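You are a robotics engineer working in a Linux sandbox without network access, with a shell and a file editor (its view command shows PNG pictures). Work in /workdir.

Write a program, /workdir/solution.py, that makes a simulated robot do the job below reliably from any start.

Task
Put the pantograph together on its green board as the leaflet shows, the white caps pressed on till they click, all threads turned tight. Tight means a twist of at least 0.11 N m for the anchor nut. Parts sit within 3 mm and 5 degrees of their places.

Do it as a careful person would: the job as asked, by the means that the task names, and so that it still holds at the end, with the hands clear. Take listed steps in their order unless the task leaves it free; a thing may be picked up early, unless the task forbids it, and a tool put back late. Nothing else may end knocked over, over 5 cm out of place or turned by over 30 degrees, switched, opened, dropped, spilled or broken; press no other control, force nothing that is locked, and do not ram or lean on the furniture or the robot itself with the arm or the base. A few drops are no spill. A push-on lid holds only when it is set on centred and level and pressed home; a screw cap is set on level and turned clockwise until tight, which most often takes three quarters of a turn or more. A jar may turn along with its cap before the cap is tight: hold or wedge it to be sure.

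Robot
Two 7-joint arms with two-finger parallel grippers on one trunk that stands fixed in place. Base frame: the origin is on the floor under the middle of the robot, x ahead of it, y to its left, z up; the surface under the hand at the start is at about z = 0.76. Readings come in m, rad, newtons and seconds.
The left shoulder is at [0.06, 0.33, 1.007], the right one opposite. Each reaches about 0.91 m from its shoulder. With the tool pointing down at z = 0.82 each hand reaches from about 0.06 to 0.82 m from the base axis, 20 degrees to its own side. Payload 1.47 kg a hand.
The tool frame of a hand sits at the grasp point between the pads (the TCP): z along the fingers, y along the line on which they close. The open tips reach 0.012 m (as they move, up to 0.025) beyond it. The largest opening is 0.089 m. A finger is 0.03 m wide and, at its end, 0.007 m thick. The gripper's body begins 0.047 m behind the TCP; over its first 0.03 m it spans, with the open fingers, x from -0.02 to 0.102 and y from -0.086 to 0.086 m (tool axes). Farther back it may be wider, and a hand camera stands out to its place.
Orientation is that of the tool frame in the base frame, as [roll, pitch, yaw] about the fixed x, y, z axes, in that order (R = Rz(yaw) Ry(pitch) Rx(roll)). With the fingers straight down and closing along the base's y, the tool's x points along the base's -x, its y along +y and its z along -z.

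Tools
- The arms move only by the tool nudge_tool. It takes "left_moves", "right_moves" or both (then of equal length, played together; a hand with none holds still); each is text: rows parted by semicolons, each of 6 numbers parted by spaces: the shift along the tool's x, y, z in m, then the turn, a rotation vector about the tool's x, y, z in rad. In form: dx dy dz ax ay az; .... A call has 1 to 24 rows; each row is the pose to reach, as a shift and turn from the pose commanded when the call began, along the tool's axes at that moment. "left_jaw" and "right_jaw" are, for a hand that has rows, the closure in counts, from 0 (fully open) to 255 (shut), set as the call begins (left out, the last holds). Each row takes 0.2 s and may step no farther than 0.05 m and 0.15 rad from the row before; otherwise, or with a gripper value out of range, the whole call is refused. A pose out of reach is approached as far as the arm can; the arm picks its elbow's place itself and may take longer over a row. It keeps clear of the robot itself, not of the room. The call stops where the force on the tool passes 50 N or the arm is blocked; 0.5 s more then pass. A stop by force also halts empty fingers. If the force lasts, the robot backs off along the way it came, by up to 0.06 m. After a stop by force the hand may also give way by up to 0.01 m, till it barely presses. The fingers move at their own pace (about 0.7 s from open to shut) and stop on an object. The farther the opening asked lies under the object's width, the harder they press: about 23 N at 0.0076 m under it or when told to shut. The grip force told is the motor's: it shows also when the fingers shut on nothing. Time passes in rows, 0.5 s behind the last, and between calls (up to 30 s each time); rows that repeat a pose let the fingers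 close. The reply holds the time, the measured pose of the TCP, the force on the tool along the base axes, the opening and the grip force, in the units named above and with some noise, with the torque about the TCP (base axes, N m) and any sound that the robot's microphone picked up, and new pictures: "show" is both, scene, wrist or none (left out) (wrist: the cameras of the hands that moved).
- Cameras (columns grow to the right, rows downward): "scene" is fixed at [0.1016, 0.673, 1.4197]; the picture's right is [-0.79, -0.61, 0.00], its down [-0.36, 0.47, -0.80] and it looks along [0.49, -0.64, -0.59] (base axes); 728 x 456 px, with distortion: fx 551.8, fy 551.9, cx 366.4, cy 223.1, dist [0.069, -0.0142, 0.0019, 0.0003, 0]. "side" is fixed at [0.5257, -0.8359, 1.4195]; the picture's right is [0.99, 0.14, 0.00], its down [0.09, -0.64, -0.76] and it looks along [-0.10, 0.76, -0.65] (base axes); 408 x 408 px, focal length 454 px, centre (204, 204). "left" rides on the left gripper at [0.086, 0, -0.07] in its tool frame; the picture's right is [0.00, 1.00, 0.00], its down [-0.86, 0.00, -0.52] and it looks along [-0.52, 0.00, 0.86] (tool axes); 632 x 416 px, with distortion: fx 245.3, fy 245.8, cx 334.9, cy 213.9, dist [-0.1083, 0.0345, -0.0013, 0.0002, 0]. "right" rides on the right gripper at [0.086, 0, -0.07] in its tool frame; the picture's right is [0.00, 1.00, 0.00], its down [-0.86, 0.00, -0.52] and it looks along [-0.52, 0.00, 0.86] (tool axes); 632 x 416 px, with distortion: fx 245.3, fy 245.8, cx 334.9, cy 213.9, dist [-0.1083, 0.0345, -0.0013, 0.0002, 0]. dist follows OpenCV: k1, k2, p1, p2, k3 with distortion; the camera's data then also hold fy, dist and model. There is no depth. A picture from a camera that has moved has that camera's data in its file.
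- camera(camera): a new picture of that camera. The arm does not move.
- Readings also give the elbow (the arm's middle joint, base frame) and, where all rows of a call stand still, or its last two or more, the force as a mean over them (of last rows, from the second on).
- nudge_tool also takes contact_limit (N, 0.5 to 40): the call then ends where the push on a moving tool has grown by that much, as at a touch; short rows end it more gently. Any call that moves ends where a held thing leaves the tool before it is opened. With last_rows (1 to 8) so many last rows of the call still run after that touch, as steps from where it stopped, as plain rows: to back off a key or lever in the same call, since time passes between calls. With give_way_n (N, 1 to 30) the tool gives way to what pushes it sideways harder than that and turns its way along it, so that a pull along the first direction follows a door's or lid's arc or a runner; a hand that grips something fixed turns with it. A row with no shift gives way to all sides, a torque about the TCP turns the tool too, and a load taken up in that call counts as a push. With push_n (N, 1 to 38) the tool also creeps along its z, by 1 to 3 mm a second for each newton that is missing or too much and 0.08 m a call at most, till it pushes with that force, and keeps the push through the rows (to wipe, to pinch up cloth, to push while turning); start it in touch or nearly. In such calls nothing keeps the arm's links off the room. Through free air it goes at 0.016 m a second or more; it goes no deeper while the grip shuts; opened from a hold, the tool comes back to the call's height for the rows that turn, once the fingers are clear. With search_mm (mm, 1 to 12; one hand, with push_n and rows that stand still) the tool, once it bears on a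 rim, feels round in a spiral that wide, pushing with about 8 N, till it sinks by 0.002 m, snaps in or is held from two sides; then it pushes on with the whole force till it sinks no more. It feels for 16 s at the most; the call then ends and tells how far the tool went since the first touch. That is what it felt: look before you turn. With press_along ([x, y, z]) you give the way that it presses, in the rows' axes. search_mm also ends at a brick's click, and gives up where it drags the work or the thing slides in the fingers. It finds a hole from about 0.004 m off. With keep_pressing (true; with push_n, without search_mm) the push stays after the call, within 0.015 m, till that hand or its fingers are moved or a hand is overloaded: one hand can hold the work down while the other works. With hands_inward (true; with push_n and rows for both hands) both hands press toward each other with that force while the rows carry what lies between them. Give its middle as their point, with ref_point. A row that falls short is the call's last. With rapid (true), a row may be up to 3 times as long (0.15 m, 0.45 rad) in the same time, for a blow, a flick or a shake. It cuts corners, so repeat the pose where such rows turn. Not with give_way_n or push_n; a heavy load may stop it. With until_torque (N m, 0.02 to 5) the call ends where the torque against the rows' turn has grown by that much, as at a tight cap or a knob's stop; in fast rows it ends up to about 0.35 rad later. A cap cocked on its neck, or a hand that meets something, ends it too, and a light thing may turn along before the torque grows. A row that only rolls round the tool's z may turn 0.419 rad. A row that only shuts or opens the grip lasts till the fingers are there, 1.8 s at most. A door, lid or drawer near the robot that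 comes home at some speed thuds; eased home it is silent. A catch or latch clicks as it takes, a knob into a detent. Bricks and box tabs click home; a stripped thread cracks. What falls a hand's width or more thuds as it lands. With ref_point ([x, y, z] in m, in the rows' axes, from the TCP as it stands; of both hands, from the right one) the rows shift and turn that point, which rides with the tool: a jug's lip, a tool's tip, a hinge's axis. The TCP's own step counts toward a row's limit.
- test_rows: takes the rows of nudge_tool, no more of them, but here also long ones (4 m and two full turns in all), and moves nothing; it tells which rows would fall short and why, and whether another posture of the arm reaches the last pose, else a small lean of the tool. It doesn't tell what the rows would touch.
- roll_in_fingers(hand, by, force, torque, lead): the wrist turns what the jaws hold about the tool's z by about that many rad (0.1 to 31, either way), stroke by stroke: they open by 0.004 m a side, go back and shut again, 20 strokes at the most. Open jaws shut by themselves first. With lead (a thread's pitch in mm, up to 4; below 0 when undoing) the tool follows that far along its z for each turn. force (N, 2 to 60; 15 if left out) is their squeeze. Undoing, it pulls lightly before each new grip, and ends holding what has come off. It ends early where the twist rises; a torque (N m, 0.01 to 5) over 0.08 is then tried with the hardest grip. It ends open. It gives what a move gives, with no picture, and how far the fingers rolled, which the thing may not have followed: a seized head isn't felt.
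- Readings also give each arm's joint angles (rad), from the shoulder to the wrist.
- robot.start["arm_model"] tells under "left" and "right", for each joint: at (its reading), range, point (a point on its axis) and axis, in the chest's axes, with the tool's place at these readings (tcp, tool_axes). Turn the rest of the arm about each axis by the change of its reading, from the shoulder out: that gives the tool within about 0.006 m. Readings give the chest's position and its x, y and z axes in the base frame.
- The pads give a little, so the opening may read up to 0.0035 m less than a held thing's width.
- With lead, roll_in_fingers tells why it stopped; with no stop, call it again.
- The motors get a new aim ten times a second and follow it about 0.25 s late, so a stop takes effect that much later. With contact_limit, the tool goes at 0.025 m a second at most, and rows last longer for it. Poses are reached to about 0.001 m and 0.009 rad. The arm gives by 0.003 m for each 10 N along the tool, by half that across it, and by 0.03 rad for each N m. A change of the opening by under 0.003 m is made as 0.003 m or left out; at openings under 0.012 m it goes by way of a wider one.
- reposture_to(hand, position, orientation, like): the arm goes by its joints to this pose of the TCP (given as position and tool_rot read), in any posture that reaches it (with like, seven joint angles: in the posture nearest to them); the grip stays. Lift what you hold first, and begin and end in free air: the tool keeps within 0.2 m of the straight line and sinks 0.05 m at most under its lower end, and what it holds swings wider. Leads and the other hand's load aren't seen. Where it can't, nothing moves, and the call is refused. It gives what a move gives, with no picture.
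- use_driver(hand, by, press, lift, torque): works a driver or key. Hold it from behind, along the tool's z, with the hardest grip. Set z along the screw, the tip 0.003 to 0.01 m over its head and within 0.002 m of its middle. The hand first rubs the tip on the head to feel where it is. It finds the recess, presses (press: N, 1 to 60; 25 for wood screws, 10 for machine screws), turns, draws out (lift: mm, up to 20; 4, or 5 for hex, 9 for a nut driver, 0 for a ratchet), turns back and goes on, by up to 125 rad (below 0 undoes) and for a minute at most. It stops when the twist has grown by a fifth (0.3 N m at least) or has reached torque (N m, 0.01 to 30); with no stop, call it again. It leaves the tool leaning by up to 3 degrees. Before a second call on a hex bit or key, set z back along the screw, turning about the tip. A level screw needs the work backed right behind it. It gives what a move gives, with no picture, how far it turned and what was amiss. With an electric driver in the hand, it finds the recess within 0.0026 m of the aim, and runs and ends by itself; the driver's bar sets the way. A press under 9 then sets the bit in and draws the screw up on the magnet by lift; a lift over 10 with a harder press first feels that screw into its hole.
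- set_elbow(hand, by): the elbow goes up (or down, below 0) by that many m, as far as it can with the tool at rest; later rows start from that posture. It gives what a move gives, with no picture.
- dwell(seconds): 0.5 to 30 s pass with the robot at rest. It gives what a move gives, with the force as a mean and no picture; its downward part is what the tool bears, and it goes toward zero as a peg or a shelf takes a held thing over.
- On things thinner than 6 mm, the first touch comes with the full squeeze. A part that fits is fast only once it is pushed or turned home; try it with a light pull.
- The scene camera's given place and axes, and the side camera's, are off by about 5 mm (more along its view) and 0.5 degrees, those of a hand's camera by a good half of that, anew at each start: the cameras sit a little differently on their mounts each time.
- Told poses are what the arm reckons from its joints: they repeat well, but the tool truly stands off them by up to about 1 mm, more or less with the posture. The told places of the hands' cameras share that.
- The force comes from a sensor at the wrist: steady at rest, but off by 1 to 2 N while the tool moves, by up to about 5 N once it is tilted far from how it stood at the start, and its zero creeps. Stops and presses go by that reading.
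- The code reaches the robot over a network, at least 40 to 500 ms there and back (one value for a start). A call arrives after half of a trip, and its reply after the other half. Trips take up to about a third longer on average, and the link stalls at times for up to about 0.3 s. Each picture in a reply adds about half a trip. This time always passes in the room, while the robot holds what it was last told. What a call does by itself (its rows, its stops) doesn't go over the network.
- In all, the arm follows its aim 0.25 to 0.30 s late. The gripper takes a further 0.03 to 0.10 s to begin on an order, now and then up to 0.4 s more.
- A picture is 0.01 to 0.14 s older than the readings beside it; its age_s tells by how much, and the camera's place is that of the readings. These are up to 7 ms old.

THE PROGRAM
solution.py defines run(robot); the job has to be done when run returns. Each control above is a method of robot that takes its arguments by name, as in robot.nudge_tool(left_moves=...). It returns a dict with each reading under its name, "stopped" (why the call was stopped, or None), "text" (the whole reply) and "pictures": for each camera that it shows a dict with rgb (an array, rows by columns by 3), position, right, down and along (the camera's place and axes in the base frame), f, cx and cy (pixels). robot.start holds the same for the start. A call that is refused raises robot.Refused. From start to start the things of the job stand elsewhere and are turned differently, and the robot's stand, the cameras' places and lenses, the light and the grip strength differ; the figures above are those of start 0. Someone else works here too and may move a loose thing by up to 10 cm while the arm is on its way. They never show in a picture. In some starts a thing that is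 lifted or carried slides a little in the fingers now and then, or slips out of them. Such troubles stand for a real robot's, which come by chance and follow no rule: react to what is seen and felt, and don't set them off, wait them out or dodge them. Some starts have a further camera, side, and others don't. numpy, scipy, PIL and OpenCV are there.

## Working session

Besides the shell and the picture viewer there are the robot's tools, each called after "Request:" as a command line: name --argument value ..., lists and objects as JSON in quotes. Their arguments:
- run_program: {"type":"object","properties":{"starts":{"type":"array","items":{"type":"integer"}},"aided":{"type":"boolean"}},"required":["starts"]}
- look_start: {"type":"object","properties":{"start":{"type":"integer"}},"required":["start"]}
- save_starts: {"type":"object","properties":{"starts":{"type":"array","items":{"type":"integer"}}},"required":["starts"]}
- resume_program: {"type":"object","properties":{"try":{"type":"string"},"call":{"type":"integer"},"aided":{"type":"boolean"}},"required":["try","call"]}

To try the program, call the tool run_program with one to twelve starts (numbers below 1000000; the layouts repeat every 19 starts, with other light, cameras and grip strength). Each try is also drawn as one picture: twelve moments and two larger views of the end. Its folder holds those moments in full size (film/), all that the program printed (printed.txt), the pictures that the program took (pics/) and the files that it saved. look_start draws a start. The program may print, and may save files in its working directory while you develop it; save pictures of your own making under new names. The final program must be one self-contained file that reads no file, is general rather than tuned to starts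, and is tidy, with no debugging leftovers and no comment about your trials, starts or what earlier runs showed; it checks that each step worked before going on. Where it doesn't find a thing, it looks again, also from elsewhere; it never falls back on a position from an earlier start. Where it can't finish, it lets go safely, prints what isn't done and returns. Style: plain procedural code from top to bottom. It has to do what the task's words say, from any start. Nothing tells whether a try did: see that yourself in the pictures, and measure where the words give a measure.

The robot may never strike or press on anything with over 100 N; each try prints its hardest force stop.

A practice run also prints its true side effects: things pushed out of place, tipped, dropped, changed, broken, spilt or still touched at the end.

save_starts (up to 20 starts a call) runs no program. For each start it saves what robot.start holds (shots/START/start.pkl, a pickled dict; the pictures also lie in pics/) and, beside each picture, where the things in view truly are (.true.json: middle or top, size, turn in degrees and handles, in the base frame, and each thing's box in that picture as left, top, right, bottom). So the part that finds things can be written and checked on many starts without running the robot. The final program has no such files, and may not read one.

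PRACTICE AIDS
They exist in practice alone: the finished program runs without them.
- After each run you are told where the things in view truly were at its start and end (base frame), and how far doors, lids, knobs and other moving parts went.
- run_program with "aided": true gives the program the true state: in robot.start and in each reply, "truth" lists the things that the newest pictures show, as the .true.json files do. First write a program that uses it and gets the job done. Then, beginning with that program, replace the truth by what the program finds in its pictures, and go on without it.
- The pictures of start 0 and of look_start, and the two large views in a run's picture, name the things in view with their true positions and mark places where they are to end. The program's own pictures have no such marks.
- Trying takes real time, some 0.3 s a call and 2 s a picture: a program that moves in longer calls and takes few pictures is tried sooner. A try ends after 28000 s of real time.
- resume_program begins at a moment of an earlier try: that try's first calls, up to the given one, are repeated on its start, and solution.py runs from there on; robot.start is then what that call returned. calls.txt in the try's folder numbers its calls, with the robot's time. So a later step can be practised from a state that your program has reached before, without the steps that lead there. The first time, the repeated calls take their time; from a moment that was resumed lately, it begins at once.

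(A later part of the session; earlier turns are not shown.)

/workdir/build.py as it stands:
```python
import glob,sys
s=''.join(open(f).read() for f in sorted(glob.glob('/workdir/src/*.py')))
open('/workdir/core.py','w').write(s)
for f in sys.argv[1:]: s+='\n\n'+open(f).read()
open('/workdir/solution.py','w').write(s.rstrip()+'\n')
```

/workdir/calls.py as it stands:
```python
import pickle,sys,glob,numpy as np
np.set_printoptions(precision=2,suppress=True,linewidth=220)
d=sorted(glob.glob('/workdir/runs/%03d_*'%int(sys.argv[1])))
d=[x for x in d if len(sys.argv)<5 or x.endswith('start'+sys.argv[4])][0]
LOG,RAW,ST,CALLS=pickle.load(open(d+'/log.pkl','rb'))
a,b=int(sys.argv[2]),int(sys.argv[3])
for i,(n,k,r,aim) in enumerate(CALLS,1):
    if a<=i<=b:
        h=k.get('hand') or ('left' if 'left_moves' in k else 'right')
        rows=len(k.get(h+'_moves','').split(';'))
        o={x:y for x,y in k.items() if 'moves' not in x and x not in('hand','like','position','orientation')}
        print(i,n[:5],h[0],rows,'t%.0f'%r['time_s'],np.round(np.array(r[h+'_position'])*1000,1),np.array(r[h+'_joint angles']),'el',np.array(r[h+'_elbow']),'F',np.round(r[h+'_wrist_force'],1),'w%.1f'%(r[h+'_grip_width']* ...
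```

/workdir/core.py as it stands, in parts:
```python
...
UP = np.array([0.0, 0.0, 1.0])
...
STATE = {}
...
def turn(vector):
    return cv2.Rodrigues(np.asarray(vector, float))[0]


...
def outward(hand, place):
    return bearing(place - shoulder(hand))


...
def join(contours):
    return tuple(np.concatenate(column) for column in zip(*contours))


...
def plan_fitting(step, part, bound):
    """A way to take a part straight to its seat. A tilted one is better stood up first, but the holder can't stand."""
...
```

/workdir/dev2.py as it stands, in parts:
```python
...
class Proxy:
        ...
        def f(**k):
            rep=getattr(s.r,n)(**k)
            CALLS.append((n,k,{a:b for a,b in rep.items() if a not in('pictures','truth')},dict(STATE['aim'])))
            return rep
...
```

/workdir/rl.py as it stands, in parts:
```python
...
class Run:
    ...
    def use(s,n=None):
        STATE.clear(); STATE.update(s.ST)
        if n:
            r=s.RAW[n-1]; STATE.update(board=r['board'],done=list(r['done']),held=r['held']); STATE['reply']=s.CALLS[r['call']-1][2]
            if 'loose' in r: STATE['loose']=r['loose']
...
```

```bash
cd /workdir; python3 - <<'EOF'
from rl import *
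import core
R=Run(27,6); R.use(246); part=[p for p in STATE['loose'] if p['kind']=='holder'][0]
print(STATE['arm']['right']['range'].T, STATE['arm']['left']['range'].T)
for xy in ((0.58,-0.33),(0.45,-0.25),(0.68,-0.25)):
  out=[]; t=time.time()
  for yaw in range(0,360,30):
    p=np.array([*xy,0.773]); part['pose']=(p,turn(UP*(np.radians(yaw)+outward('right',p)))@turn([0,np.pi/2,0]))
    pl=plan_fitting('holder',part,4)
    out.append('%d:%s'%(yaw,pl and '%s%.1f(%d)'%(pl['hand'][0],pl['cost'],np.degrees(np.arcsin(pl['end tool'][1][2,0])))))
  print(xy,' '.join(out),time.time()-t)
EOF
```

```text
[[-3.05 -2.02 -3.05 -0.05 -3.05 -1.66 -3.05]
 [ 3.05  2.06  3.05  3.16  3.05  3.11  3.05]] [[-3.05 -2.02 -3.05 -0.05 -3.05 -1.66 -3.05]
 [ 3.05  2.06  3.05  3.16  3.05  3.11  3.05]]
(0.58, -0.33) 0:None 30:None 60:r3.2(-29) 90:l2.4(-29) 120:r2.5(-35) 150:l3.8(-50) 180:None 210:r2.5(-35) 240:r2.5(-35) 270:None 300:None 330:None 141.98760676383972
(0.45, -0.25) 0:None 30:None 60:None 90:None 120:None 150:None 180:None 210:None 240:None 270:None 300:None 330:None 149.9171371459961
(0.68, -0.25) 0:None 30:None 60:None 90:None 120:r2.5(-35) 150:l2.7(-45) 180:None 210:None 240:None 270:None 300:None 330:None 137.95530891418457
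```

```bash
cd /workdir; python3 calls.py 27 82 92 25 | cut -c1-200; python3 - <<'EOF'
from rl import *
R=Run(27,25)
for i,(n,k,r,aim) in enumerate(R.CALLS,1):
    if n=='reposture_to':
        h=k['hand']; p=R.CALLS[i-2][2]
        print(i,h,np.array(p[h+'_joint angles']),np.array(k['like']),np.abs(np.array(r[h+'_joint angles'])-k['like']).max().round(2),round(r['time_s']-p['time_s'],1),(np.array(r[h+'_position'])-k['position'])*1000, r['stopped'])
print(R.CALLS[10][2]['text'][:600])
EOF
```

```text
82 nudge r 22 t359 [ 612.2 -362.7  836.3] [ 0.88  0.83 -1.17  1.81  0.86  1.11  3.04] el [ 0.24 -0.18  1.19] F [-0.3  0.1  0.4] w33.2 {'show': 'wrist', 'right_jaw': 159} 
83 nudge r 10 t362 [ 613.5 -362.5  797. ] [ 0.84  0.88 -1.09  1.82  0.92  1.04  3.02] el [ 0.26 -0.18  1.18] F [-0.2  0.1  0.3] w33.2 {'contact_limit': 5} 
84 nudge r 6 t364 [ 613.5 -362.5  797. ] [ 0.84  0.88 -1.09  1.82  0.92  1.04  3.02] el [ 0.26 -0.18  1.18] F [-0.2  0.   0.4] w22.0 {'show': 'wrist', 'right_jaw': 255} 
85 nudge r 6 t367 [ 613.7 -361.9  837.1] [ 0.88  0.82 -1.16  1.81  0.85  1.1   3.05] el [ 0.24 -0.18  1.19] F [-0.1  0.   0.5] w22.0  
86 nudge r 11 t370 [ 508.9 -355.6  956.7] [ 1.43  0.74 -1.77  2.08  0.75  1.33  3.01] el [ 0.14 -0.15  1.23] F [ 0.1 -0.1  0.1] w22.0  
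87 nudge r 13 t374 [ 613.6 -361.3  837.1] [ 0.93  0.95 -1.28  1.79  0.99  1.21  2.97] el [ 0.25 -0.16  1.17] F [ 0.  -0.3  0.3] w22.0  
88 nudge r 5 t376 [ 614.  -361.1  809.1] [ 0.91  0.98 -1.23  1.8   1.03  1.16  2.96] el [ 0.25 -0.16  1.15] F [ 0.  -0.1  0.6] w22.0 {'contact_limit': 5} 
89 nudge r 9 t378 [ 614.1 -361.6  797.1] [ 0.91  1.01 -1.22  1.81  1.06  1.15  2.94] el [ 0.26 -0.16  1.15] F [ 0.  -0.2  0.9] w22.0 {'contact_limit': 3} stopped in row 8 (right hand): the force on th
90 nudge r 4 t380 [ 614.1 -361.6  797.1] [ 0.91  1.01 -1.22  1.81  1.06  1.15  2.94] el [ 0.26 -0.16  1.15] F [ 0.2 -0.4  0.3] w33.5 {'right_jaw': 159} 
91 nudge r 4 t381 [ 613.9 -361.4  827.1] [ 0.93  0.97 -1.27  1.8   1.01  1.2   2.96] el [ 0.25 -0.16  1.16] F [ 0.1 -0.2  0.4] w33.5  
92 nudge r 3 t383 [ 613.6 -361.2  849.5] [ 0.94  0.94 -1.3   1.78  0.97  1.23  2.98] el [ 0.24 -0.16  1.17] F [-0.1 -0.3 -0.1] w33.5  
6 right [ 2.29  0.22 -1.85  2.13  0.24  1.09 -1.83] [ 0.5  -0.05  0.    2.13  0.    1.06 -1.64] 0.04 3.1 [ 0.35 -0.13  0.2 ] None
18 left [-1.33  0.26  1.8   2.12 -0.29  1.1   0.74] [ 0.39 -0.05 -0.    2.13  0.    1.06  0.51] 0.03 3.1 [-0.24  0.1  -0.2 ] None
37 right [ 2.25  0.13 -2.01  2.13  0.13  1.07 -0.32] [ 0.28 -0.05  0.    2.13  0.    1.06 -0.22] 0.03 3.3 [-0.54 -0.22 -0.3 ] None
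94 right [ 1.42  0.76 -1.78  2.08  0.77  1.34  2.99] [-0.06 -0.05  0.    2.13  0.    1.06 -2.71] 0.08 7.3 [ 0.49 -0.13 -0.4 ] None
time_s: 40.0
left_position: [0.3202, 0.4496, 0.9998]
left_tool_rot: [-3.136, -0.002, 0.431]
left_wrist_force: [0.0, 0.0, 0.1]
left_mean force: [-0.03, 0.03, 0.11]
left_ft_torque: [-0.01, 0.0, 0.0]
left_grip_width: 0.0887
left_gripper_force: 0.0
left_joint angles: [-0.469, -0.67, 0.033, 2.527, 0.017, 1.281, -0.016]
left_elbow: [-0.065, 0.2649, 1.2689]
right_position: [0.4995, -0.1036, 0.8721]
right_tool_rot: [3.142, 0.002, -0.861]
right_wrist_force: [-0.1, 0.1, 0.1]
right_mean force: [-0.03, 0.04, 0.12]
right_ft_torque: [-0.01, -0.02, 0.01]
right_grip_width: 0.0887
right_gripper_force: 0.2
righ
```

```bash
cd /workdir/src && ls -la && wc -l *.py && cat build.py && cat 00_head.py 10_arm.py
```

```text
total 116
drwxr-xr-x 2 agent agent  4096 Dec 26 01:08 .
drwxr-xr-x 8 agent agent  4096 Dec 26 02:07 ..
-rw-r--r-- 1 agent agent  4645 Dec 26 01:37 00_head.py
-rw-r--r-- 1 agent agent  7399 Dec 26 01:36 10_arm.py
-rw-r--r-- 1 agent agent  6831 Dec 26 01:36 20_camera.py
-rw-r--r-- 1 agent agent  2241 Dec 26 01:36 25_colour.py
-rw-r--r-- 1 agent agent  6426 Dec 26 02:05 30_board.py
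-rw-r--r-- 1 agent agent  7003 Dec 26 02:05 50_parts.py
-rw-r--r-- 1 agent agent  9998 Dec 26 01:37 55_find.py
-rw-r--r-- 1 agent agent  9411 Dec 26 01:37 60_relief.py
-rw-r--r-- 1 agent agent  9331 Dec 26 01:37 65_survey.py
-rw-r--r-- 1 agent agent  9127 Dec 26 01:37 70_plan.py
-rw-r--r-- 1 agent agent 10031 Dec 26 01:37 80_handle.py
-rw-r--r-- 1 agent agent  3405 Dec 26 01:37 90_run.py
  139 00_head.py
  172 10_arm.py
  144 20_camera.py
   43 25_colour.py
  133 30_board.py
  119 50_parts.py
  196 55_find.py
  201 60_relief.py
  182 65_survey.py
  164 70_plan.py
  214 80_handle.py
   78 90_run.py
 1785 totalcat: build.py: No such file or directory
```

```bash
cd /workdir/src && cat 60_relief.py 70_plan.py
```

```text
# ---------------------------------------------------------------- what stands in the way

CELL = 2 * MM
MAP_HALF = np.array([0.36, 0.64])
MARGINS = np.array([2, 4, 8, 14]) * MM
OVER_PARTS = TABLE_Z + 0.04
PARKED = np.array([0.32, 0.45, 1.0])
# The palm, the camera, the box behind the palm and the wrist, in the tool frame.
HAND_BOXES = [((-0.03, 0.03), (-0.047, 0.047), (-0.12, -0.047)), ((0.06, 0.103), (-0.02, 0.02), (-0.1, -0.047)),
              ((-0.062, -0.03), (-0.03, 0.03), (-0.13, -0.085)), ((-0.05, 0.05), (-0.058, 0.058), (-0.31, -0.12))]


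def cells(points):
    """The indices of points in a height map."""
    index = ((points[..., :2] - STATE["home"][:2] + MAP_HALF) / CELL).round().astype(int)
    return tuple(np.moveaxis(np.clip(index, 0, (2 * MAP_HALF / CELL).round().astype(int) - 1), -1, 0))


def grow(image, radius):
    return cv2.dilate(image.astype(np.float32), disc(radius / CELL).astype(np.uint8))


def wider_than(mask, radius):
    return grow(grow(~mask, radius) == 0, radius) > 0


def lattice(box, spacing):
    """Points all over the faces of a box."""
    sides = [np.linspace(low, high, int((high - low) / spacing) + 2) for low, high in box]
    points = np.stack(np.meshgrid(*sides), -1).reshape(-1, 3)
    return points[(points[:, :, None] == np.array(box)).any((1, 2))]


@lru_cache
def surface(kind):
    """Points all over a part, in its own frame."""
    if kind in ARM_HALF:
        return lattice([(-half, half) for half in ARM_HALF[kind]], 1.8 * MM)
    pieces = []
    for low, high, radius in {**SHAPES, **POSTS}[kind]:
        points = lattice([(-radius, radius), (-radius, radius), (low, high)], 1.2 * MM)
        points[:, :2] *= np.minimum(1, radius / (length(points[:, :2]) + 1e-9))[:, None]
        pieces.append(points)
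    return np.concatenate(pieces)


def stamp(heights, kind, pose):
    points = pose[0] + surface(kind) @ pose[1].T
    np.maximum.at(heights, cells(points), points[:, 2])


def over_board(points, margin):
    return (np.abs(on_board(points)[..., :2]) < BOARD_HALF + margin).all(-1)


def map_table(views):
    """Map the heights of the table, its mats and the things on it that aren't part of the job."""
    grid = plane_grid(STATE["home"], MAP_HALF - 1e-6, TABLE_Z + 3 * MM, CELL)
    bare = [sum(colour_map(view, name) for name in ("mat", "yellow", "lattice")) for view in views]
    ground = over_board(grid, 4 * MM)
    for view, image in zip(views, bare):
        value, in_sight = seen_at(view, image, grid)
        ground |= in_sight & (value > 0.6)
    labels = ndimage.label(ground)[0]
    ground &= (np.bincount(labels.ravel()) > 0.02 / CELL ** 2)[labels]
    # What isn't ground is floor if it lies before the table or beside it, and a thing if it lies further on.
    table = ndimage.minimum_filter1d(np.maximum.accumulate(ground, 0), 31, axis=1)
    things = table & ~ground
    heights = np.zeros(ground.shape, np.float32)
    around = table & (grow(wider_than(things, 3 * MM), 0.04) > 0)
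    for height in np.array([0, 10, 22, 36, 50]) * MM:
        points = grid[around] + UP * height
        for view, image in zip(views, bare):
            value, in_sight = seen_at(view, image + colour_map(view, "board"), points)
            rays = points - view["place"]
            behind = cells(points - rays * (height / rays[:, 2:]))
            points = points[~(in_sight & ((ground[behind] & (value > 0.6)) | ~table[behind]))]
        heights[cells(points)] = height + 0.015
    parts = np.zeros_like(heights)
    for part in STATE["loose"]:
        stamp(parts, part["kind"], part["pose"])
    foreign = (grow(parts, 5 * MM) == 0) & ~over_board(grid, 6 * MM)
    heights *= wider_than((heights > 0) & foreign, 2 * MM)
    # A wide thing may be as tall as a leaning card that hides that much of the table.
    depth = ndimage.distance_transform_edt(things) * CELL
    heights = np.maximum(heights, np.minimum(0.02 + 2.75 * depth, 0.3) * wider_than(things & foreign, 0.022))
    mats = np.zeros(ground.shape, np.uint8)
    blue = colour_votes(views, "mat", grid + UP * 3 * MM) > 0.4
    for outline in cv2.findContours(blue.astype(np.uint8), cv2.RETR_EXTERNAL, cv2.CHAIN_APPROX_SIMPLE)[0]:
        if cv2.contourArea(outline) > 0.004 / CELL ** 2:
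            cv2.fillConvexPoly(mats, cv2.convexHull(outline), 1)
    STATE["table"] = TABLE_Z + np.maximum(heights, MAT_THICK * mats).astype(np.float32)


def relief(without=None):
    """The heights of everything, and the same widened by each of the margins."""
    heights = STATE["table"].copy()
    heights[cells(board_point(plane_grid([0, 0], BOARD_HALF, 0, MM)))] = LEVELS[2]
    for name in POSTS:
        stamp(heights, name, (board_point(SPOTS[name]), np.eye(3)))
    for step in STATE["done"]:
        stamp(heights, STEPS[step][0], seat(step))
    for part in STATE["loose"]:
        if part is not without:
            stamp(heights, part["kind"], part["pose"])
    return [heights] + [grow(heights, margin) for margin in MARGINS]


@lru_cache
def hand_points(*widths):
    """Points on the fingers at these openings, and on the rest of the hand and the wrist."""
    boxes = [finger_boxes(width) for width in widths]
    fingers = [lattice(box, 5 * MM) for each in boxes for box in each[:3] + each[4:7]]
    body = [lattice(box, 0.02) for box in HAND_BOXES + boxes[-1][3::4]]
    return np.concatenate(fingers), np.concatenate(body)


def lift_needed(heights, places, axes, points):
    """By how much each of these tool poses has to rise for its points to be over the heights."""
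    points = places[:, None] + points @ axes.transpose(0, 2, 1)
    return (heights[cells(points)] - points[..., 2]).max(1)


def outline(hand, width):
    """Points on the fingers and on what they hold, and points on the rest of the hand."""
    fingers, body = hand_points(round(max(opening(hand), width or 0), 2))
    if held := STATE["held"]:
        fingers = np.r_[fingers, held["grip"][0] + surface(held["kind"])[::7] @ held["grip"][1].T]
    return fingers, body


def cross_over(hand, place, axes, width=None, **options):
    """Rise, cross over all that is in the way, and come down on a pose. What is tall stands at the
    far side of the table, so the way may bend towards the robot."""
    wide, (fingers, body) = relief()[-1], outline(hand, width)
    poses = [STATE["aim"][hand][:2]] + path_to(hand, place, axes, 0.025 if STATE["held"] else 0.035)
    places, frames = (np.array(column) for column in zip(*poses))
    bend = np.minimum(np.sin(np.linspace(0, np.pi, len(poses))) * 1.5, 1)[:, None] * [-1, 0, 0]
    ways = []
    for back in (0, 0.06, 0.12):
        way = places + back * bend
        lifts = np.maximum(lift_needed(np.maximum(wide, OVER_PARTS), way, frames, fingers),
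                           lift_needed(wide, way, frames, body))
        level = (way[:, 2] + lifts).max() + 8 * MM
        ways.append((np.maximum(level - places[:, 2], 0).mean() + 0.4 * back, np.maximum(way, UP * level - [9, 9, 0])))
    way = min(ways, key=lambda entry: entry[0])[1]
    corners = [poses[0], (way[0], frames[0]), *zip(way, frames), (way[-1], axes), poses[-1]]
    rows = [(a + (b - a) * share, frame) for (a, _), (b, frame) in zip(corners, corners[1:])
            for count in [int(length(b - a) / 0.036) + 1] for share in np.arange(1, count + 1) / count]
    return follow(hand, rows, width, **options)


def unwind(hand):
    """The shoulder and the upper arm wind up against each other as the arm moves about. They are
    turned back where the upper arm stands upright, so that the hand hardly stirs."""
    place, axes, _ = STATE["aim"][hand]
    place = shoulder(hand) + 0.45 * flat(np.clip(outward(hand, place), -0.5, 0.5)) - UP * 0.05
    axes = turn(swing(axes[:, 2], -UP)) @ axes
    lift = lift_needed(grow(relief()[-1], 0.03), place[None], axes[None], np.concatenate(outline(hand, 0)))[0]
    place = place + UP * max(lift + 0.06, 0)
    cross_over(hand, place, axes)
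    joints = posture(hand, place, axes)
    STATE["reply"] = STATE["robot"].reposture_to(hand=hand, position=place.tolist(), like=joints.tolist(),
                                                 orientation=Rotation.from_matrix(axes).as_euler("xyz").tolist())
    forget_aim(hand)


def travel(hand, place, axes, width=None, **options):
    """Go to a pose from anywhere, with the other hand out of the way and the arm in a good posture."""
    make_room(hand)
    joints, far = np.abs(reading(hand, "joint angles")), length((place - STATE["aim"][hand][0])[:2]) > 0.12
    wound = joints[0] > 2.4 or (far and joints[2] > 0.9 and place[0] > PARKED[0])
    for _ in range(2):
        try:
            if wound:
                unwind(hand)
            return cross_over(hand, place, axes, width, **options)
        except Shortfall:
            wound = True
    STATE["shunned"].append((hand, place, axes))
    raise Setback(f"the {hand} hand could not get to a pose")


def look_from(hand, place, axes, width=None):
    travel(hand, place, axes, width, settle=3, show="wrist")
    return last_view(hand)


def park(hand):
    place = PARKED * [1, 1 if hand == "left" else -1, 1]
    if length(tool_pose(hand)[0] - place) > 0.03:
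        travel(hand, place, tool_axes(outward(hand, place)))


def make_room(hand):
    """One hand works at a time; the other waits at its own side."""
    if STATE["working"] != hand:
        park(STATE["working"])
        STATE["working"] = hand


# ---------------------------------------------------------------- choosing a grip

SLACK = 11 * MM
HOVER = 0.04
SPINS = np.array([turn(UP * angle) for angle in np.arange(24) * np.pi / 12])
HALF_TURN = SPINS[[0, 12]]
# How far above its seat the fingers may have to leave a part, which then drops in.
DROP = {"holder": 8 * MM, "ring": 3 * MM}


def on_edge(kind, pose):
    return kind in ARM_HALF and abs(pose[1][2, 1]) > abs(pose[1][2, 2])


def grip_width(kind, pose):
    return 2 * (ARM_HALF[kind][1 + on_edge(kind, pose)] if kind in ARM_HALF else SHAPES[kind][0][2])


def grip_frames(kind, pose):
    """The frames of a part whose y is level, so that the fingers can close along it."""
    x, _, z = pose[1].T
    if kind in ARM_HALF:
        return turn(UP * bearing(x)) @ turn([0, -np.arcsin(x[2]), 0]) @ HALF_TURN
    frame = turn(UP * bearing(z)) @ turn([0, tilt_of(pose), 0])
    return SPINS @ frame if abs(z[2]) > 0.999 else frame @ HALF_TURN


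@lru_cache
def holds(kind, width):
    """The ways to hold a part, as its pose in the tool frame, the firmest first."""
    is_arm = kind in ARM_HALF
    half = ARM_HALF[kind][2 - (width < 0.01)] if is_arm else SHAPES[kind][0][1]
    reach = ARM_HALF[kind][0] if is_arm else 0
    ways = []
    for lean, aside, depth, along in product(np.radians(np.arange(-180, 180, 5)), np.array([0, -5, 5, -9.5, 9.5]) * MM,
                                             np.array([5.5, 4.5, 3, 2, 1, 0, -1]) * MM,
                                             np.array([0, -30, 30, -55, 55, -80, 80]) * MM):
        if abs(along) > 0.75 * reach or (is_arm and (aside or abs(lean) > 0.7)):
            continue
        # Towards its ends an arm lies on cleats, which the fingers must stay above.
        if abs(along) > 0.3 * reach and depth + 0.015 * abs(np.sin(lean)) > half:
            continue
        axes, middle = tool_axes(0, lean).T, np.array([aside, 0, tip_reach(width) - depth])
        line = middle + np.linspace(-half, half, 20)[:, None] * axes[:, 2]
        covered = np.mean((np.abs(line[:, 0]) < 0.0145) & (line[:, 2] < tip_reach(width) - 0.5 * MM))
        if covered >= 0.4:
            cost = 1.2 * (1 - covered) + 10 * abs(aside) + 5 * abs(along) + 25 * (5.5 * MM - depth)
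            ways.append((cost, (middle - along * axes[:, 0], axes)))
    return sorted(ways, key=lambda way: way[0])


def is_shunned(hand, places, axes):
    """Which of these tool poses are like one where this hand has been hindered before."""
    shunned = np.zeros(len(places), bool)
    for who, place, frame in STATE["shunned"]:
        shunned |= (who == hand) & (length((places - place)[:, :2]) < 0.02) & ((axes * frame).sum((1, 2)) > 2.85)
    return shunned


def best_stance(hand, choices, hold, width, maps, bound):
    """Of several poses of a part, the one where the hand holds it most at ease and with the most room.
    Returns its cost, the part's pose and the tool's, or None if there is none under the bound."""
    origins, frames, costs, drop = choices
    axes = frames @ hold[1].T
    places = origins - axes @ hold[0]
    lean = np.arccos(np.clip(-axes[:, 2, 2], -1, 1))
    stretch = length(places + UP * HOVER - 0.25 * axes[:, :, 2] - shoulder(hand))
    roll = wrap(bearing(cross(axes[:, :, 1], -UP)) - outward(hand, places))
    costs = costs + 1.2 * lean ** 2 + 0.03 * roll ** 2 + 8 * np.maximum(stretch - 0.69, 0) + is_shunned(hand, places, axes)
    keep = np.flatnonzero((lean < 1.06) & (stretch < 0.735) & (costs < bound))
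    fingers, body = hand_points(width, width + SLACK)
    lift = np.maximum(lift_needed(maps[1], places[keep], axes[keep], fingers) + 0.7 * MM, 0)
    keep, lift = keep[lift <= drop], lift[lift <= drop]
    places, axes = places[keep] + UP * lift[:, None], axes[keep]
    costs = costs[keep] + 50 * lift + sum(
        weight * (lift_needed(heights, places, axes, points) > margin) for heights, points, margin, weight in
        ((maps[2], fingers, 0, 0.3), (maps[3], fingers, 0, 0.1), (maps[3], body, -5 * MM, 99), (maps[4], body, -0.01, 0.4)))
    for index in np.argsort(costs)[:6]:
        if costs[index] < bound and all(posture(hand, places[index] + UP * height, axes[index]) is not None
                                        for height in (0.05, 0)):
            return costs[index], (origins[keep[index]], frames[keep[index]]), (places[index], axes[index])
    return None


def plan_carry(part, ends, hands, bound, straight=False):
    """The best way for one of these hands to take a part to one of these ends, or None."""
    kind, pose = part["kind"], part["pose"]
    frames, width, maps, best = grip_frames(kind, pose), grip_width(kind, pose), relief(without=part), None
    starts = np.tile(pose[0], (len(frames), 1)), frames, np.zeros(len(frames)), 0
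    for (cost, hold), hand in product(holds(kind, width), hands):
        tilts = [-(choices[1][:, 2] @ hold[1][2]).min() for choices in (starts, ends)]
        if min(tilts) < (0.9999 if straight else 0.48) or cost + 1.2 * sum(np.arccos(np.minimum(tilts, 1)) ** 2) > bound:
            continue
        end = best_stance(hand, ends, hold, width, maps, bound - cost)
        start = end and best_stance(hand, starts, hold, width, maps, bound - cost - end[0])
        if start:
            bound = cost + start[0] + end[0]
            best = {"hand": hand, "part": part, "hold": hold, "width": width, "frame": start[1][1],
                    "end": end[1], "end tool": end[2], "drop": compose(end[2], hold)[0][2] - end[1][0][2], "cost": bound}
    return best


def plan_fitting(step, part, bound):
    """A way to take a part straight to its seat. A tilted one is better stood up first, but the holder can't stand."""
    kind, pose = part["kind"], part["pose"]
    if on_edge(kind, pose) or (kind in SHAPES and kind != "holder" and tilt_of(pose) > 0.01):
        return None
    origin, frame = seat(step)
    frames = frame @ HALF_TURN if kind in ARM_HALF else SPINS
    ends = np.tile(origin, (len(frames), 1)), frames, np.zeros(len(frames)), DROP.get(kind, 0.5 * MM)
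    return plan_carry(part, ends, HANDS, bound, straight=kind == "nut")


def free_spots(step, part, hands):
    """A few poses on the mats and the board with room for this part, near it and in these hands' reach."""
    kind, heights = part["kind"], relief(without=part)[0]
    stamp(heights, STEPS[step][0], seat(step))
    grid = plane_grid(STATE["home"], MAP_HALF - 1e-6, 0, CELL)
    for name in RECESSES:
        heights[length((grid - board_point(SPOTS[name]))[..., :2]) < RECESS_RADIUS] += MM
    room = sum(ndimage.distance_transform_edt(np.abs(heights - level) < 0.3 * MM) for level in LEVELS[1:]) * CELL
    points = (grid + UP * heights[..., None])[::4, ::4][room[::4, ::4] > 0.011]
    half = ARM_HALF[kind][0] - 0.008 if kind in ARM_HALF else 0.015 * (kind == "holder")
    radius = 0.008 if kind in ARM_HALF else SHAPES[kind][0][2]
    spots = []
    for spin in SPINS[:12] if half else SPINS[:1]:
        clear = room[cells(points[:, None] + np.linspace(-half, half, 15)[:, None] * spin[:, 0])].min(1) - radius
        costs = 25 * np.maximum(0.024 - clear, 0) + 0.5 * length(points - part["pose"][0]) + 99 * (clear < 4 * MM)
        for hand in hands:
            costs += 6 * np.maximum(np.abs(length((points - shoulder(hand))[:, :2]) - 0.51) - 0.14, 0)
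        for _ in range(1 if half else 3):
            index = costs.argmin()
            spots.append((costs[index], points[index], spin))
            costs[length(points - points[index]) < 0.03] = np.inf
    return [spot for spot in sorted(spots, key=lambda spot: spot[0])[:3] if spot[0] < 99]


def plan_set_down(step, part):
    """A way to stand a part up, or to bring it into the reach of the hand nearer its seat.
    A part on its head is laid on its side first; an arm on its edge is let go leaning."""
    kind, pose = part["kind"], part["pose"]
    nearer = min(HANDS, key=lambda hand: length(seat(step)[0] - shoulder(hand)))
    if on_edge(kind, pose):
        tilts = {(0.5, 0, 0): 0, (-0.5, 0, 0): 0}
    elif kind in ARM_HALF:
        tilts = {(0, 0, 0): 0}
    elif kind == "holder" or tilt_of(pose) > 2.2:
        tilts = {(0, np.pi / 2, 0): 0}
    else:
        tilts = {(0, 0, 0): 0, (0, 0.26, 0): 0.25, (0, -0.26, 0): 0.25}
        tilts.update({} if kind == "nut" else {(0, 0.44, 0): 0.5, (0, -0.44, 0): 0.5})
    plans = []
    for hand in HANDS:
        ends = []
        relay = hand != nearer and (tilt_of(pose) < 0.01 or kind in (*ARM_HALF, "holder") or kind == "nut")
        for (cost, point, spin), (tilt, extra) in product(free_spots(step, part, {hand, nearer} if relay else {hand}), tilts.items()):
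            for frame in (spin @ HALF_TURN if kind in (*ARM_HALF, "holder") else SPINS[::2]) @ turn(tilt):
                height = ARM_HALF[kind][2 - on_edge(kind, pose)] if kind in ARM_HALF else depth_below(kind, frame[:, 2])
                ends.append((point + UP * height, frame, cost + extra))
        if ends:
            plans.append(plan_carry(part, (*map(np.array, zip(*ends)), 9 * MM), [hand], 7))
    return min(filter(None, plans), key=lambda plan: plan["cost"], default=None)
```

```bash
cd /workdir/src && cat 80_handle.py 90_run.py
```

```text
# ---------------------------------------------------------------- handling a part

# How far above its seat a part is clear of what it goes on, and how far above it is safely on.
LEAD = {"foot": 9, "tracer": 9, "long": 22, "short": 22, "cap": 12, "nut": 15, "holder": 21, "ring": 19}
ENGAGED = {"foot": 3.2, "tracer": 3.2, "long": 3, "short": 3, "cap": 4, "nut": 7.5, "holder": 3, "ring": 5}
# Where to try next if a part doesn't go on: towards the camera, where sight is least sure, and sideways.
NUDGES = np.array([(0, 0), (0, 0), (1.3, 0), (-1.3, 0), (0, 1.2), (0, -1.2), (2.6, 0), (-2.6, 0)]) * MM
NUT_TORQUE = 0.18
NUT_PITCH_MM = 0.8


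def tool_of(view):
    return view["tool"], view["tool_axes"]


def pick(plan):
    """Take a part as planned, after a last look, and note how it sits between the fingers."""
    hand, part, width = plan["hand"], plan["part"], plan["width"]
    kind, pose = part["kind"], part["pose"]
    place, axes = compose((pose[0], plan["frame"]), invert(plan["hold"]))
    view = look_from(hand, place + UP * HOVER, axes, width + SLACK)
    tare(hand)
    spread = np.array([3 * MM, 3 * MM, 0.3 * MM, 0.002, 0.002, 0.05])
    seen, edges = fit_pose(kind, pose, [view], spread, reaches=(5, 4, 3, 2))
    note('hover', kind, (seen[0] - pose[0]) * 1000, edges)  #D
    if edges < 0.35 or length(seen[0] - pose[0]) > 4 * MM:
        raise Setback(f"a {kind} has moved")
    frame = turn(UP * turn_of(seen[1] @ pose[1].T)[2]) @ plan["frame"]
    place, axes = compose((seen[0], frame), invert(plan["hold"]))
    if feel_down(hand, place, axes, 5, step=5 * MM) and tool_pose(hand)[0][2] > place[2] + 1.5 * MM:
        STATE["shunned"].append((hand, place, axes))
        raise Setback(f"something is in the way beside a {kind}")
    hold_still(hand, 6, width=0, show="wrist")
    if abs(opening(hand) - width + MM) > 3.5 * MM:
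        STATE["shunned"].append((hand, place, axes))
        hold_still(hand, 3, width + SLACK)
        raise Setback(f"the fingers did not close on a {kind}")
    view = last_view(hand)
    held, edges = fit_pose(kind, seen, [view], spread * [1, 1, 0.5, 1, 1, 1])
    grip = compose(invert(tool_of(view)), held)
    note('gripped', kind, (grip[0] - plan["hold"][0]) * 1000, edges, opening(hand) * 1000, reading(hand, "gripper_force"))  #D
    STATE["loose"] = [other for other in STATE["loose"] if other is not part]
    STATE["held"] = {"kind": kind, "width": width, "grip": grip, "taken at": (place, axes)}
    if kind in ARM_HALF:
        stamp(STATE["table"], kind, (pose[0] - UP * 5 * MM, pose[1]))
    rise(hand, HOVER)


def check_grip(view):
    """Follow a part that has slid in the fingers. One camera cannot tell how far off a small part is,
    so that is taken to be unchanged."""
    held = STATE["held"]
    kind, grip = held["kind"], held["grip"]
    pose = compose(tool_of(view), grip)
    if kind in ARM_HALF:
        frame, spread = view["tool_axes"], [3 * MM, MM, 0.5 * MM, 0.005, 0.03, 0.02]
    else:
        ray, side = unit(pose[0] - view["place"]), view["tool_axes"][:, 1]
        frame, spread = np.c_[cross(side, ray), side, ray], [1.5 * MM, 0.3 * MM, 0.02 * MM, 0.001, 0.02, 0.001]
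    pose, edges = fit_pose(kind, pose, [view], spread, frame, (5, 4, 3, 2))
    now = compose(invert(tool_of(view)), pose)
    note('   in hand', (now[0] - grip[0]) * 1000, turn_of(now[1] @ grip[1].T) * 1000, edges)  #D
    if edges > 0.35 and (kind in ARM_HALF or length(now[0] - grip[0]) > 0.6 * MM):
        held["grip"] = now


def release(hand):
    hold_still(hand, 4, STATE["held"]["width"] + SLACK)
    STATE["held"] = None
    rise(hand, 0.03)


def put_down(hand, place, axes):
    """Lower what is held until it touches, let go, and tell where it was left."""
    travel(hand, place + UP * HOVER, axes, settle=2)
    tare(hand)
    move(hand, place + UP * 0.012, step=6 * MM, contact_limit=5)
    feel_down(hand, place - UP * 2 * MM, axes, 3)
    pose = compose(tool_pose(hand), STATE["held"]["grip"])
    release(hand)
    return pose


def over_seat(step, axes):
    """The tool's pose, with axes near these, that puts the held part on its seat."""
    (origin, frame), grip = seat(step), STATE["held"]["grip"]
    if STEPS[step][0] in ARM_HALF:
        axes = frame * np.sign((frame.T @ axes @ grip[1]).diagonal()) @ grip[1].T
    else:
        axes = turn(swing(axes @ grip[1][:, 2], UP)) @ axes
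    return origin - axes @ grip[0], axes


def refit_board(views, reaches):
    before = STATE["board"]
    share, doubt = fit_board(views, reaches)
    note('   board', share, doubt * 1000, (STATE["board"][0] - before[0]) * 1000, turn_of(STATE["board"][1] @ before[1].T) * 1000)  #D
    if share < 0.45 or length(STATE["board"][0] - before[0]) > 6 * MM:
        STATE["board"] = before
        raise Setback("the board has moved")


def put_on(step, plan):
    """Bring the held part over its seat by sight, and lower it until it is felt to be on."""
    hand, kind, axes = plan["hand"], STEPS[step][0], plan["end tool"][1]
    lead, engaged = UP * LEAD[kind] * MM, ENGAGED[kind] * MM + plan["drop"]
    place, axes = over_seat(step, axes)
    first = look_from(hand, place + lead + UP * 0.03, axes)
    refit_board([first], (8, 5, 3, 2))
    check_grip(first)
    for nudge in NUDGES:
        place, axes = over_seat(step, axes)
        move(hand, place + lead + UP * 2 * MM, axes, step=0.01, settle=3, show="wrist")
        tare(hand)
        view = last_view(hand)
        refit_board([first, view], (4, 3, 2))
        check_grip(view)
        place, axes = over_seat(step, axes)
        place = place + nudge @ [cross(axes[:, 1], -UP), axes[:, 1]]
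        feel_down(hand, place - UP * 2 * MM, axes, 3)
        note('   touch', (tool_pose(hand)[0] - place) * 1000, reading(hand, "wrist_force") - STATE["tare"][hand])  #D
        if tool_pose(hand)[0][2] > place[2] + min(engaged, 2 * MM + plan["drop"]):
            hold_still(hand, 10, push_n=3.5, give_way_n=1, press_along=list(-axes[2]))
            note('   eased', (tool_pose(hand)[0] - place) * 1000, reading(hand, "wrist_force") - STATE["tare"][hand])  #D
        if tool_pose(hand)[0][2] < place[2] + engaged:
            return
        rise(hand, place[2] + lead[2] + 8 * MM - tool_pose(hand)[0][2])
    raise Setback(f"the {kind} would not go on")


def press(hand, force):
    """Press down where the hand is, and tell whether a click was heard."""
    clicks, (place, axes) = STATE["clicks"], tool_pose(hand)
    feel_down(hand, place - UP * 0.018, axes, force, step=MM)
    note('   pressed', force, (tool_pose(hand)[0] - place) * 1000, STATE["clicks"] - clicks)  #D
    return STATE["clicks"] > clicks


def tighten(hand):
    """Turn the nut between the fingers until the twist has twice running risen to the torque."""
    STATE["held"], firm = None, 0
    for _ in range(9):
        reply = STATE["robot"].roll_in_fingers(hand=hand, by=12, lead=NUT_PITCH_MM, torque=NUT_TORQUE)
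        STATE["reply"] = reply
        forget_aim(hand)
        note('   rolled', reply["stopped"], [l for l in reply["text"].split("\n") if l.startswith(("fingers", "strokes", "heard"))], tool_pose(hand)[0] * 1000, reading(hand, "joint angles")[6])  #D
        firm = firm + 1 if "twist" in (reply["stopped"] or "") else 0
        if firm == 2:
            break
    rise(hand, 0.03)
    return firm == 2


def fit_part(step, plan):
    """Take a part to its seat and fasten it. Tells whether it is fast."""
    hand, kind, clicks = plan["hand"], STEPS[step][0], STATE["clicks"]
    pick(plan)
    put_on(step, plan)
    if kind == "nut":
        return tighten(hand)
    fast = kind != "cap" or STATE["clicks"] > clicks or press(hand, 20)
    release(hand)
    return fast


def fasten(step, plan, middle):
    """Press home a cap, or tighten a nut, that is on its pin already. Tells whether it is fast."""
    hand, axes = plan["hand"], plan["end tool"][1]
    if STEPS[step][0] == "nut":
        place = middle - axes @ plan["hold"][0]
        travel(hand, place + UP * HOVER, axes, plan["width"] + SLACK, settle=2)
        return not feel_down(hand, place, axes, 5, step=5 * MM) and tighten(hand)
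    corner = [-0.012 * np.clip(axes[2, 0] / 0.08, -1, 1), 0, tip_reach(0)]
    place = middle + UP * SHAPES["cap"][0][1] - axes @ corner
    travel(hand, place + UP * 0.025, axes, 0, settle=3)
    touched = feel_down(hand, place - UP * 3 * MM, axes, 3)
    fast = touched and (press(hand, 26) or bool(STATE["reply"]["stopped"]))
    rise(hand, 0.03)
    return fast


def look_at_seat(step, hand):
    """Where this step's part is, if it is on its spot, and whether it is right down on its seat."""
    kind = STEPS[step][0]
    STATE["done"].append(step)
    try:
        views = close_views(seat(step)[0], (-1.0, 0, 1.0), 0.15 if kind in ARM_HALF else 0.11, hand)
        refit_board(views, (5, 3, 2))
    finally:
        STATE["done"].pop()
    origin, frame = seat(step)
    floor = max(LEVELS[2], origin[2] - 8.5 * MM)
    fits = [fit_pose(kind, (origin + UP * lift * MM, frame), views, [2 * MM] * 3 + [0.05] * 3, floor=floor)
            for lift in (0, 4)]
    pose, edges = max(fits, key=lambda fit: fit[1])
    ends = np.array([[-1, 0, 0], [1, 0, 0]]) * (ARM_HOLES[kind][-1] if kind in ARM_HALF else 0)
    miss = pose[0] + ends @ pose[1].T - origin - ends @ frame.T
    colour = colour_votes(views, COLOUR_OF[kind], pose[0] + surface(kind)[::9] * 0.6 @ pose[1].T).mean()
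    note('check', step, miss * 1000, np.degrees(tilt_of(pose)), edges, colour)  #D
    if edges < 0.3 or colour < 0.4 or length(miss[:, :2]).max() > 2.8 * MM:
        return None, False
    return pose[0], np.abs(miss[:, 2]).max() < 2 * MM and (kind in ARM_HALF or tilt_of(pose) < 0.09)


def recover():
    """After a setback, put back what is still held and get the hand into free air."""
    hand, held = STATE["working"], STATE["held"]
    forget_aim(hand)
    if held and opening(hand) > 3 * MM:
        put_down(hand, *held["taken at"])
    STATE["held"] = None
    rise(hand, max(0.85 - tool_pose(hand)[0][2], 0))


# ---------------------------------------------------------------- the job

def next_part(step):
    """The part to handle next, looked at from close by: one that lies on this step's seat, or else
    the surest of the kind that it wants."""
    kind, spots, _ = STEPS[step]
    if not any(part["kind"] == kind for part in STATE["loose"]):
        survey()
    line = board_point(np.linspace(SPOTS[spots[0]], SPOTS[spots[-1]], 30))
    parts = [part for part in STATE["loose"] if length((part["pose"][0] - line)[:, :2]).min() < 0.024]
    parts = parts or [part for part in STATE["loose"] if part["kind"] == kind]
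    if not parts:
        raise Setback(f"no {kind} is in sight")
    part = max(parts, key=merit)
    inspect(part)
    return part


def carry_out(step):
    """Do one step of the leaflet, starting afresh after a setback. Tells whether it is done."""
    kind, fitting, fast, upset = STEPS[step][0], None, False, False
    for _ in range(16):
        try:
            if upset:
                recover()
                survey()
                upset = False
            if fitting:
                middle, seated = look_at_seat(step, fitting["hand"])
                if seated and (fast or kind not in ("cap", "nut")):
                    return True
                if middle is not None and kind in ("cap", "nut"):
                    fast = fasten(step, fitting, middle)
                    continue
                if fast:
                    survey()
                fitting, fast = None, False
            part = next_part(step)
            plan = part["kind"] == kind and plan_fitting(step, part, 4)
            if plan:
                note('PLAN', step, plan["hand"], plan["cost"], plan["hold"][0] * 1000, np.degrees(np.arcsin(plan["end tool"][1][2, 0])), np.degrees(bearing(plan["end tool"][1][:, 0])), plan["drop"] * 1000, STATE["reply"]["time_s"])  #D
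                fitting = plan
                fast = fit_part(step, plan)
                continue
            plan = plan_set_down(step, part)
            if not plan:
                part["score"] -= 1
                print(f"{step}: there is no way to take the {part['kind']} as it lies")
                continue
            note('SET DOWN', step, plan["hand"], plan["cost"], plan["hold"][0] * 1000, np.degrees(np.arcsin(plan["end tool"][1][2, 0])), plan["end"][0], np.degrees(tilt_of(plan["end"])), plan["drop"] * 1000)  #D
            pick(plan)
            pose = put_down(plan["hand"], *compose(plan["end"], invert(plan["hold"])))
            STATE["loose"].append({"kind": part["kind"], "pose": pose, "score": 9})
        except (Setback, STATE["robot"].Refused) as setback:
            print(f"{step}: {setback}")
            upset = True
    return False


def run(robot):
    begin(robot)
    try:
        find_board()
        for hand in ("right", "left"):
            calibrate(hand)
        for step in STEPS:
            if not carry_out(step):
                break
            STATE["done"].append(step)
    except (Setback, robot.Refused) as setback:
        print(setback)
    for action in (recover, lambda: park(STATE["working"])):
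        try:
            action()
        except (Setback, robot.Refused) as setback:
            print(setback)
    left = [step for step in STEPS if step not in STATE["done"]]
    print(f"Not done: {', '.join(left)}." if left else "The pantograph is put together.")
```

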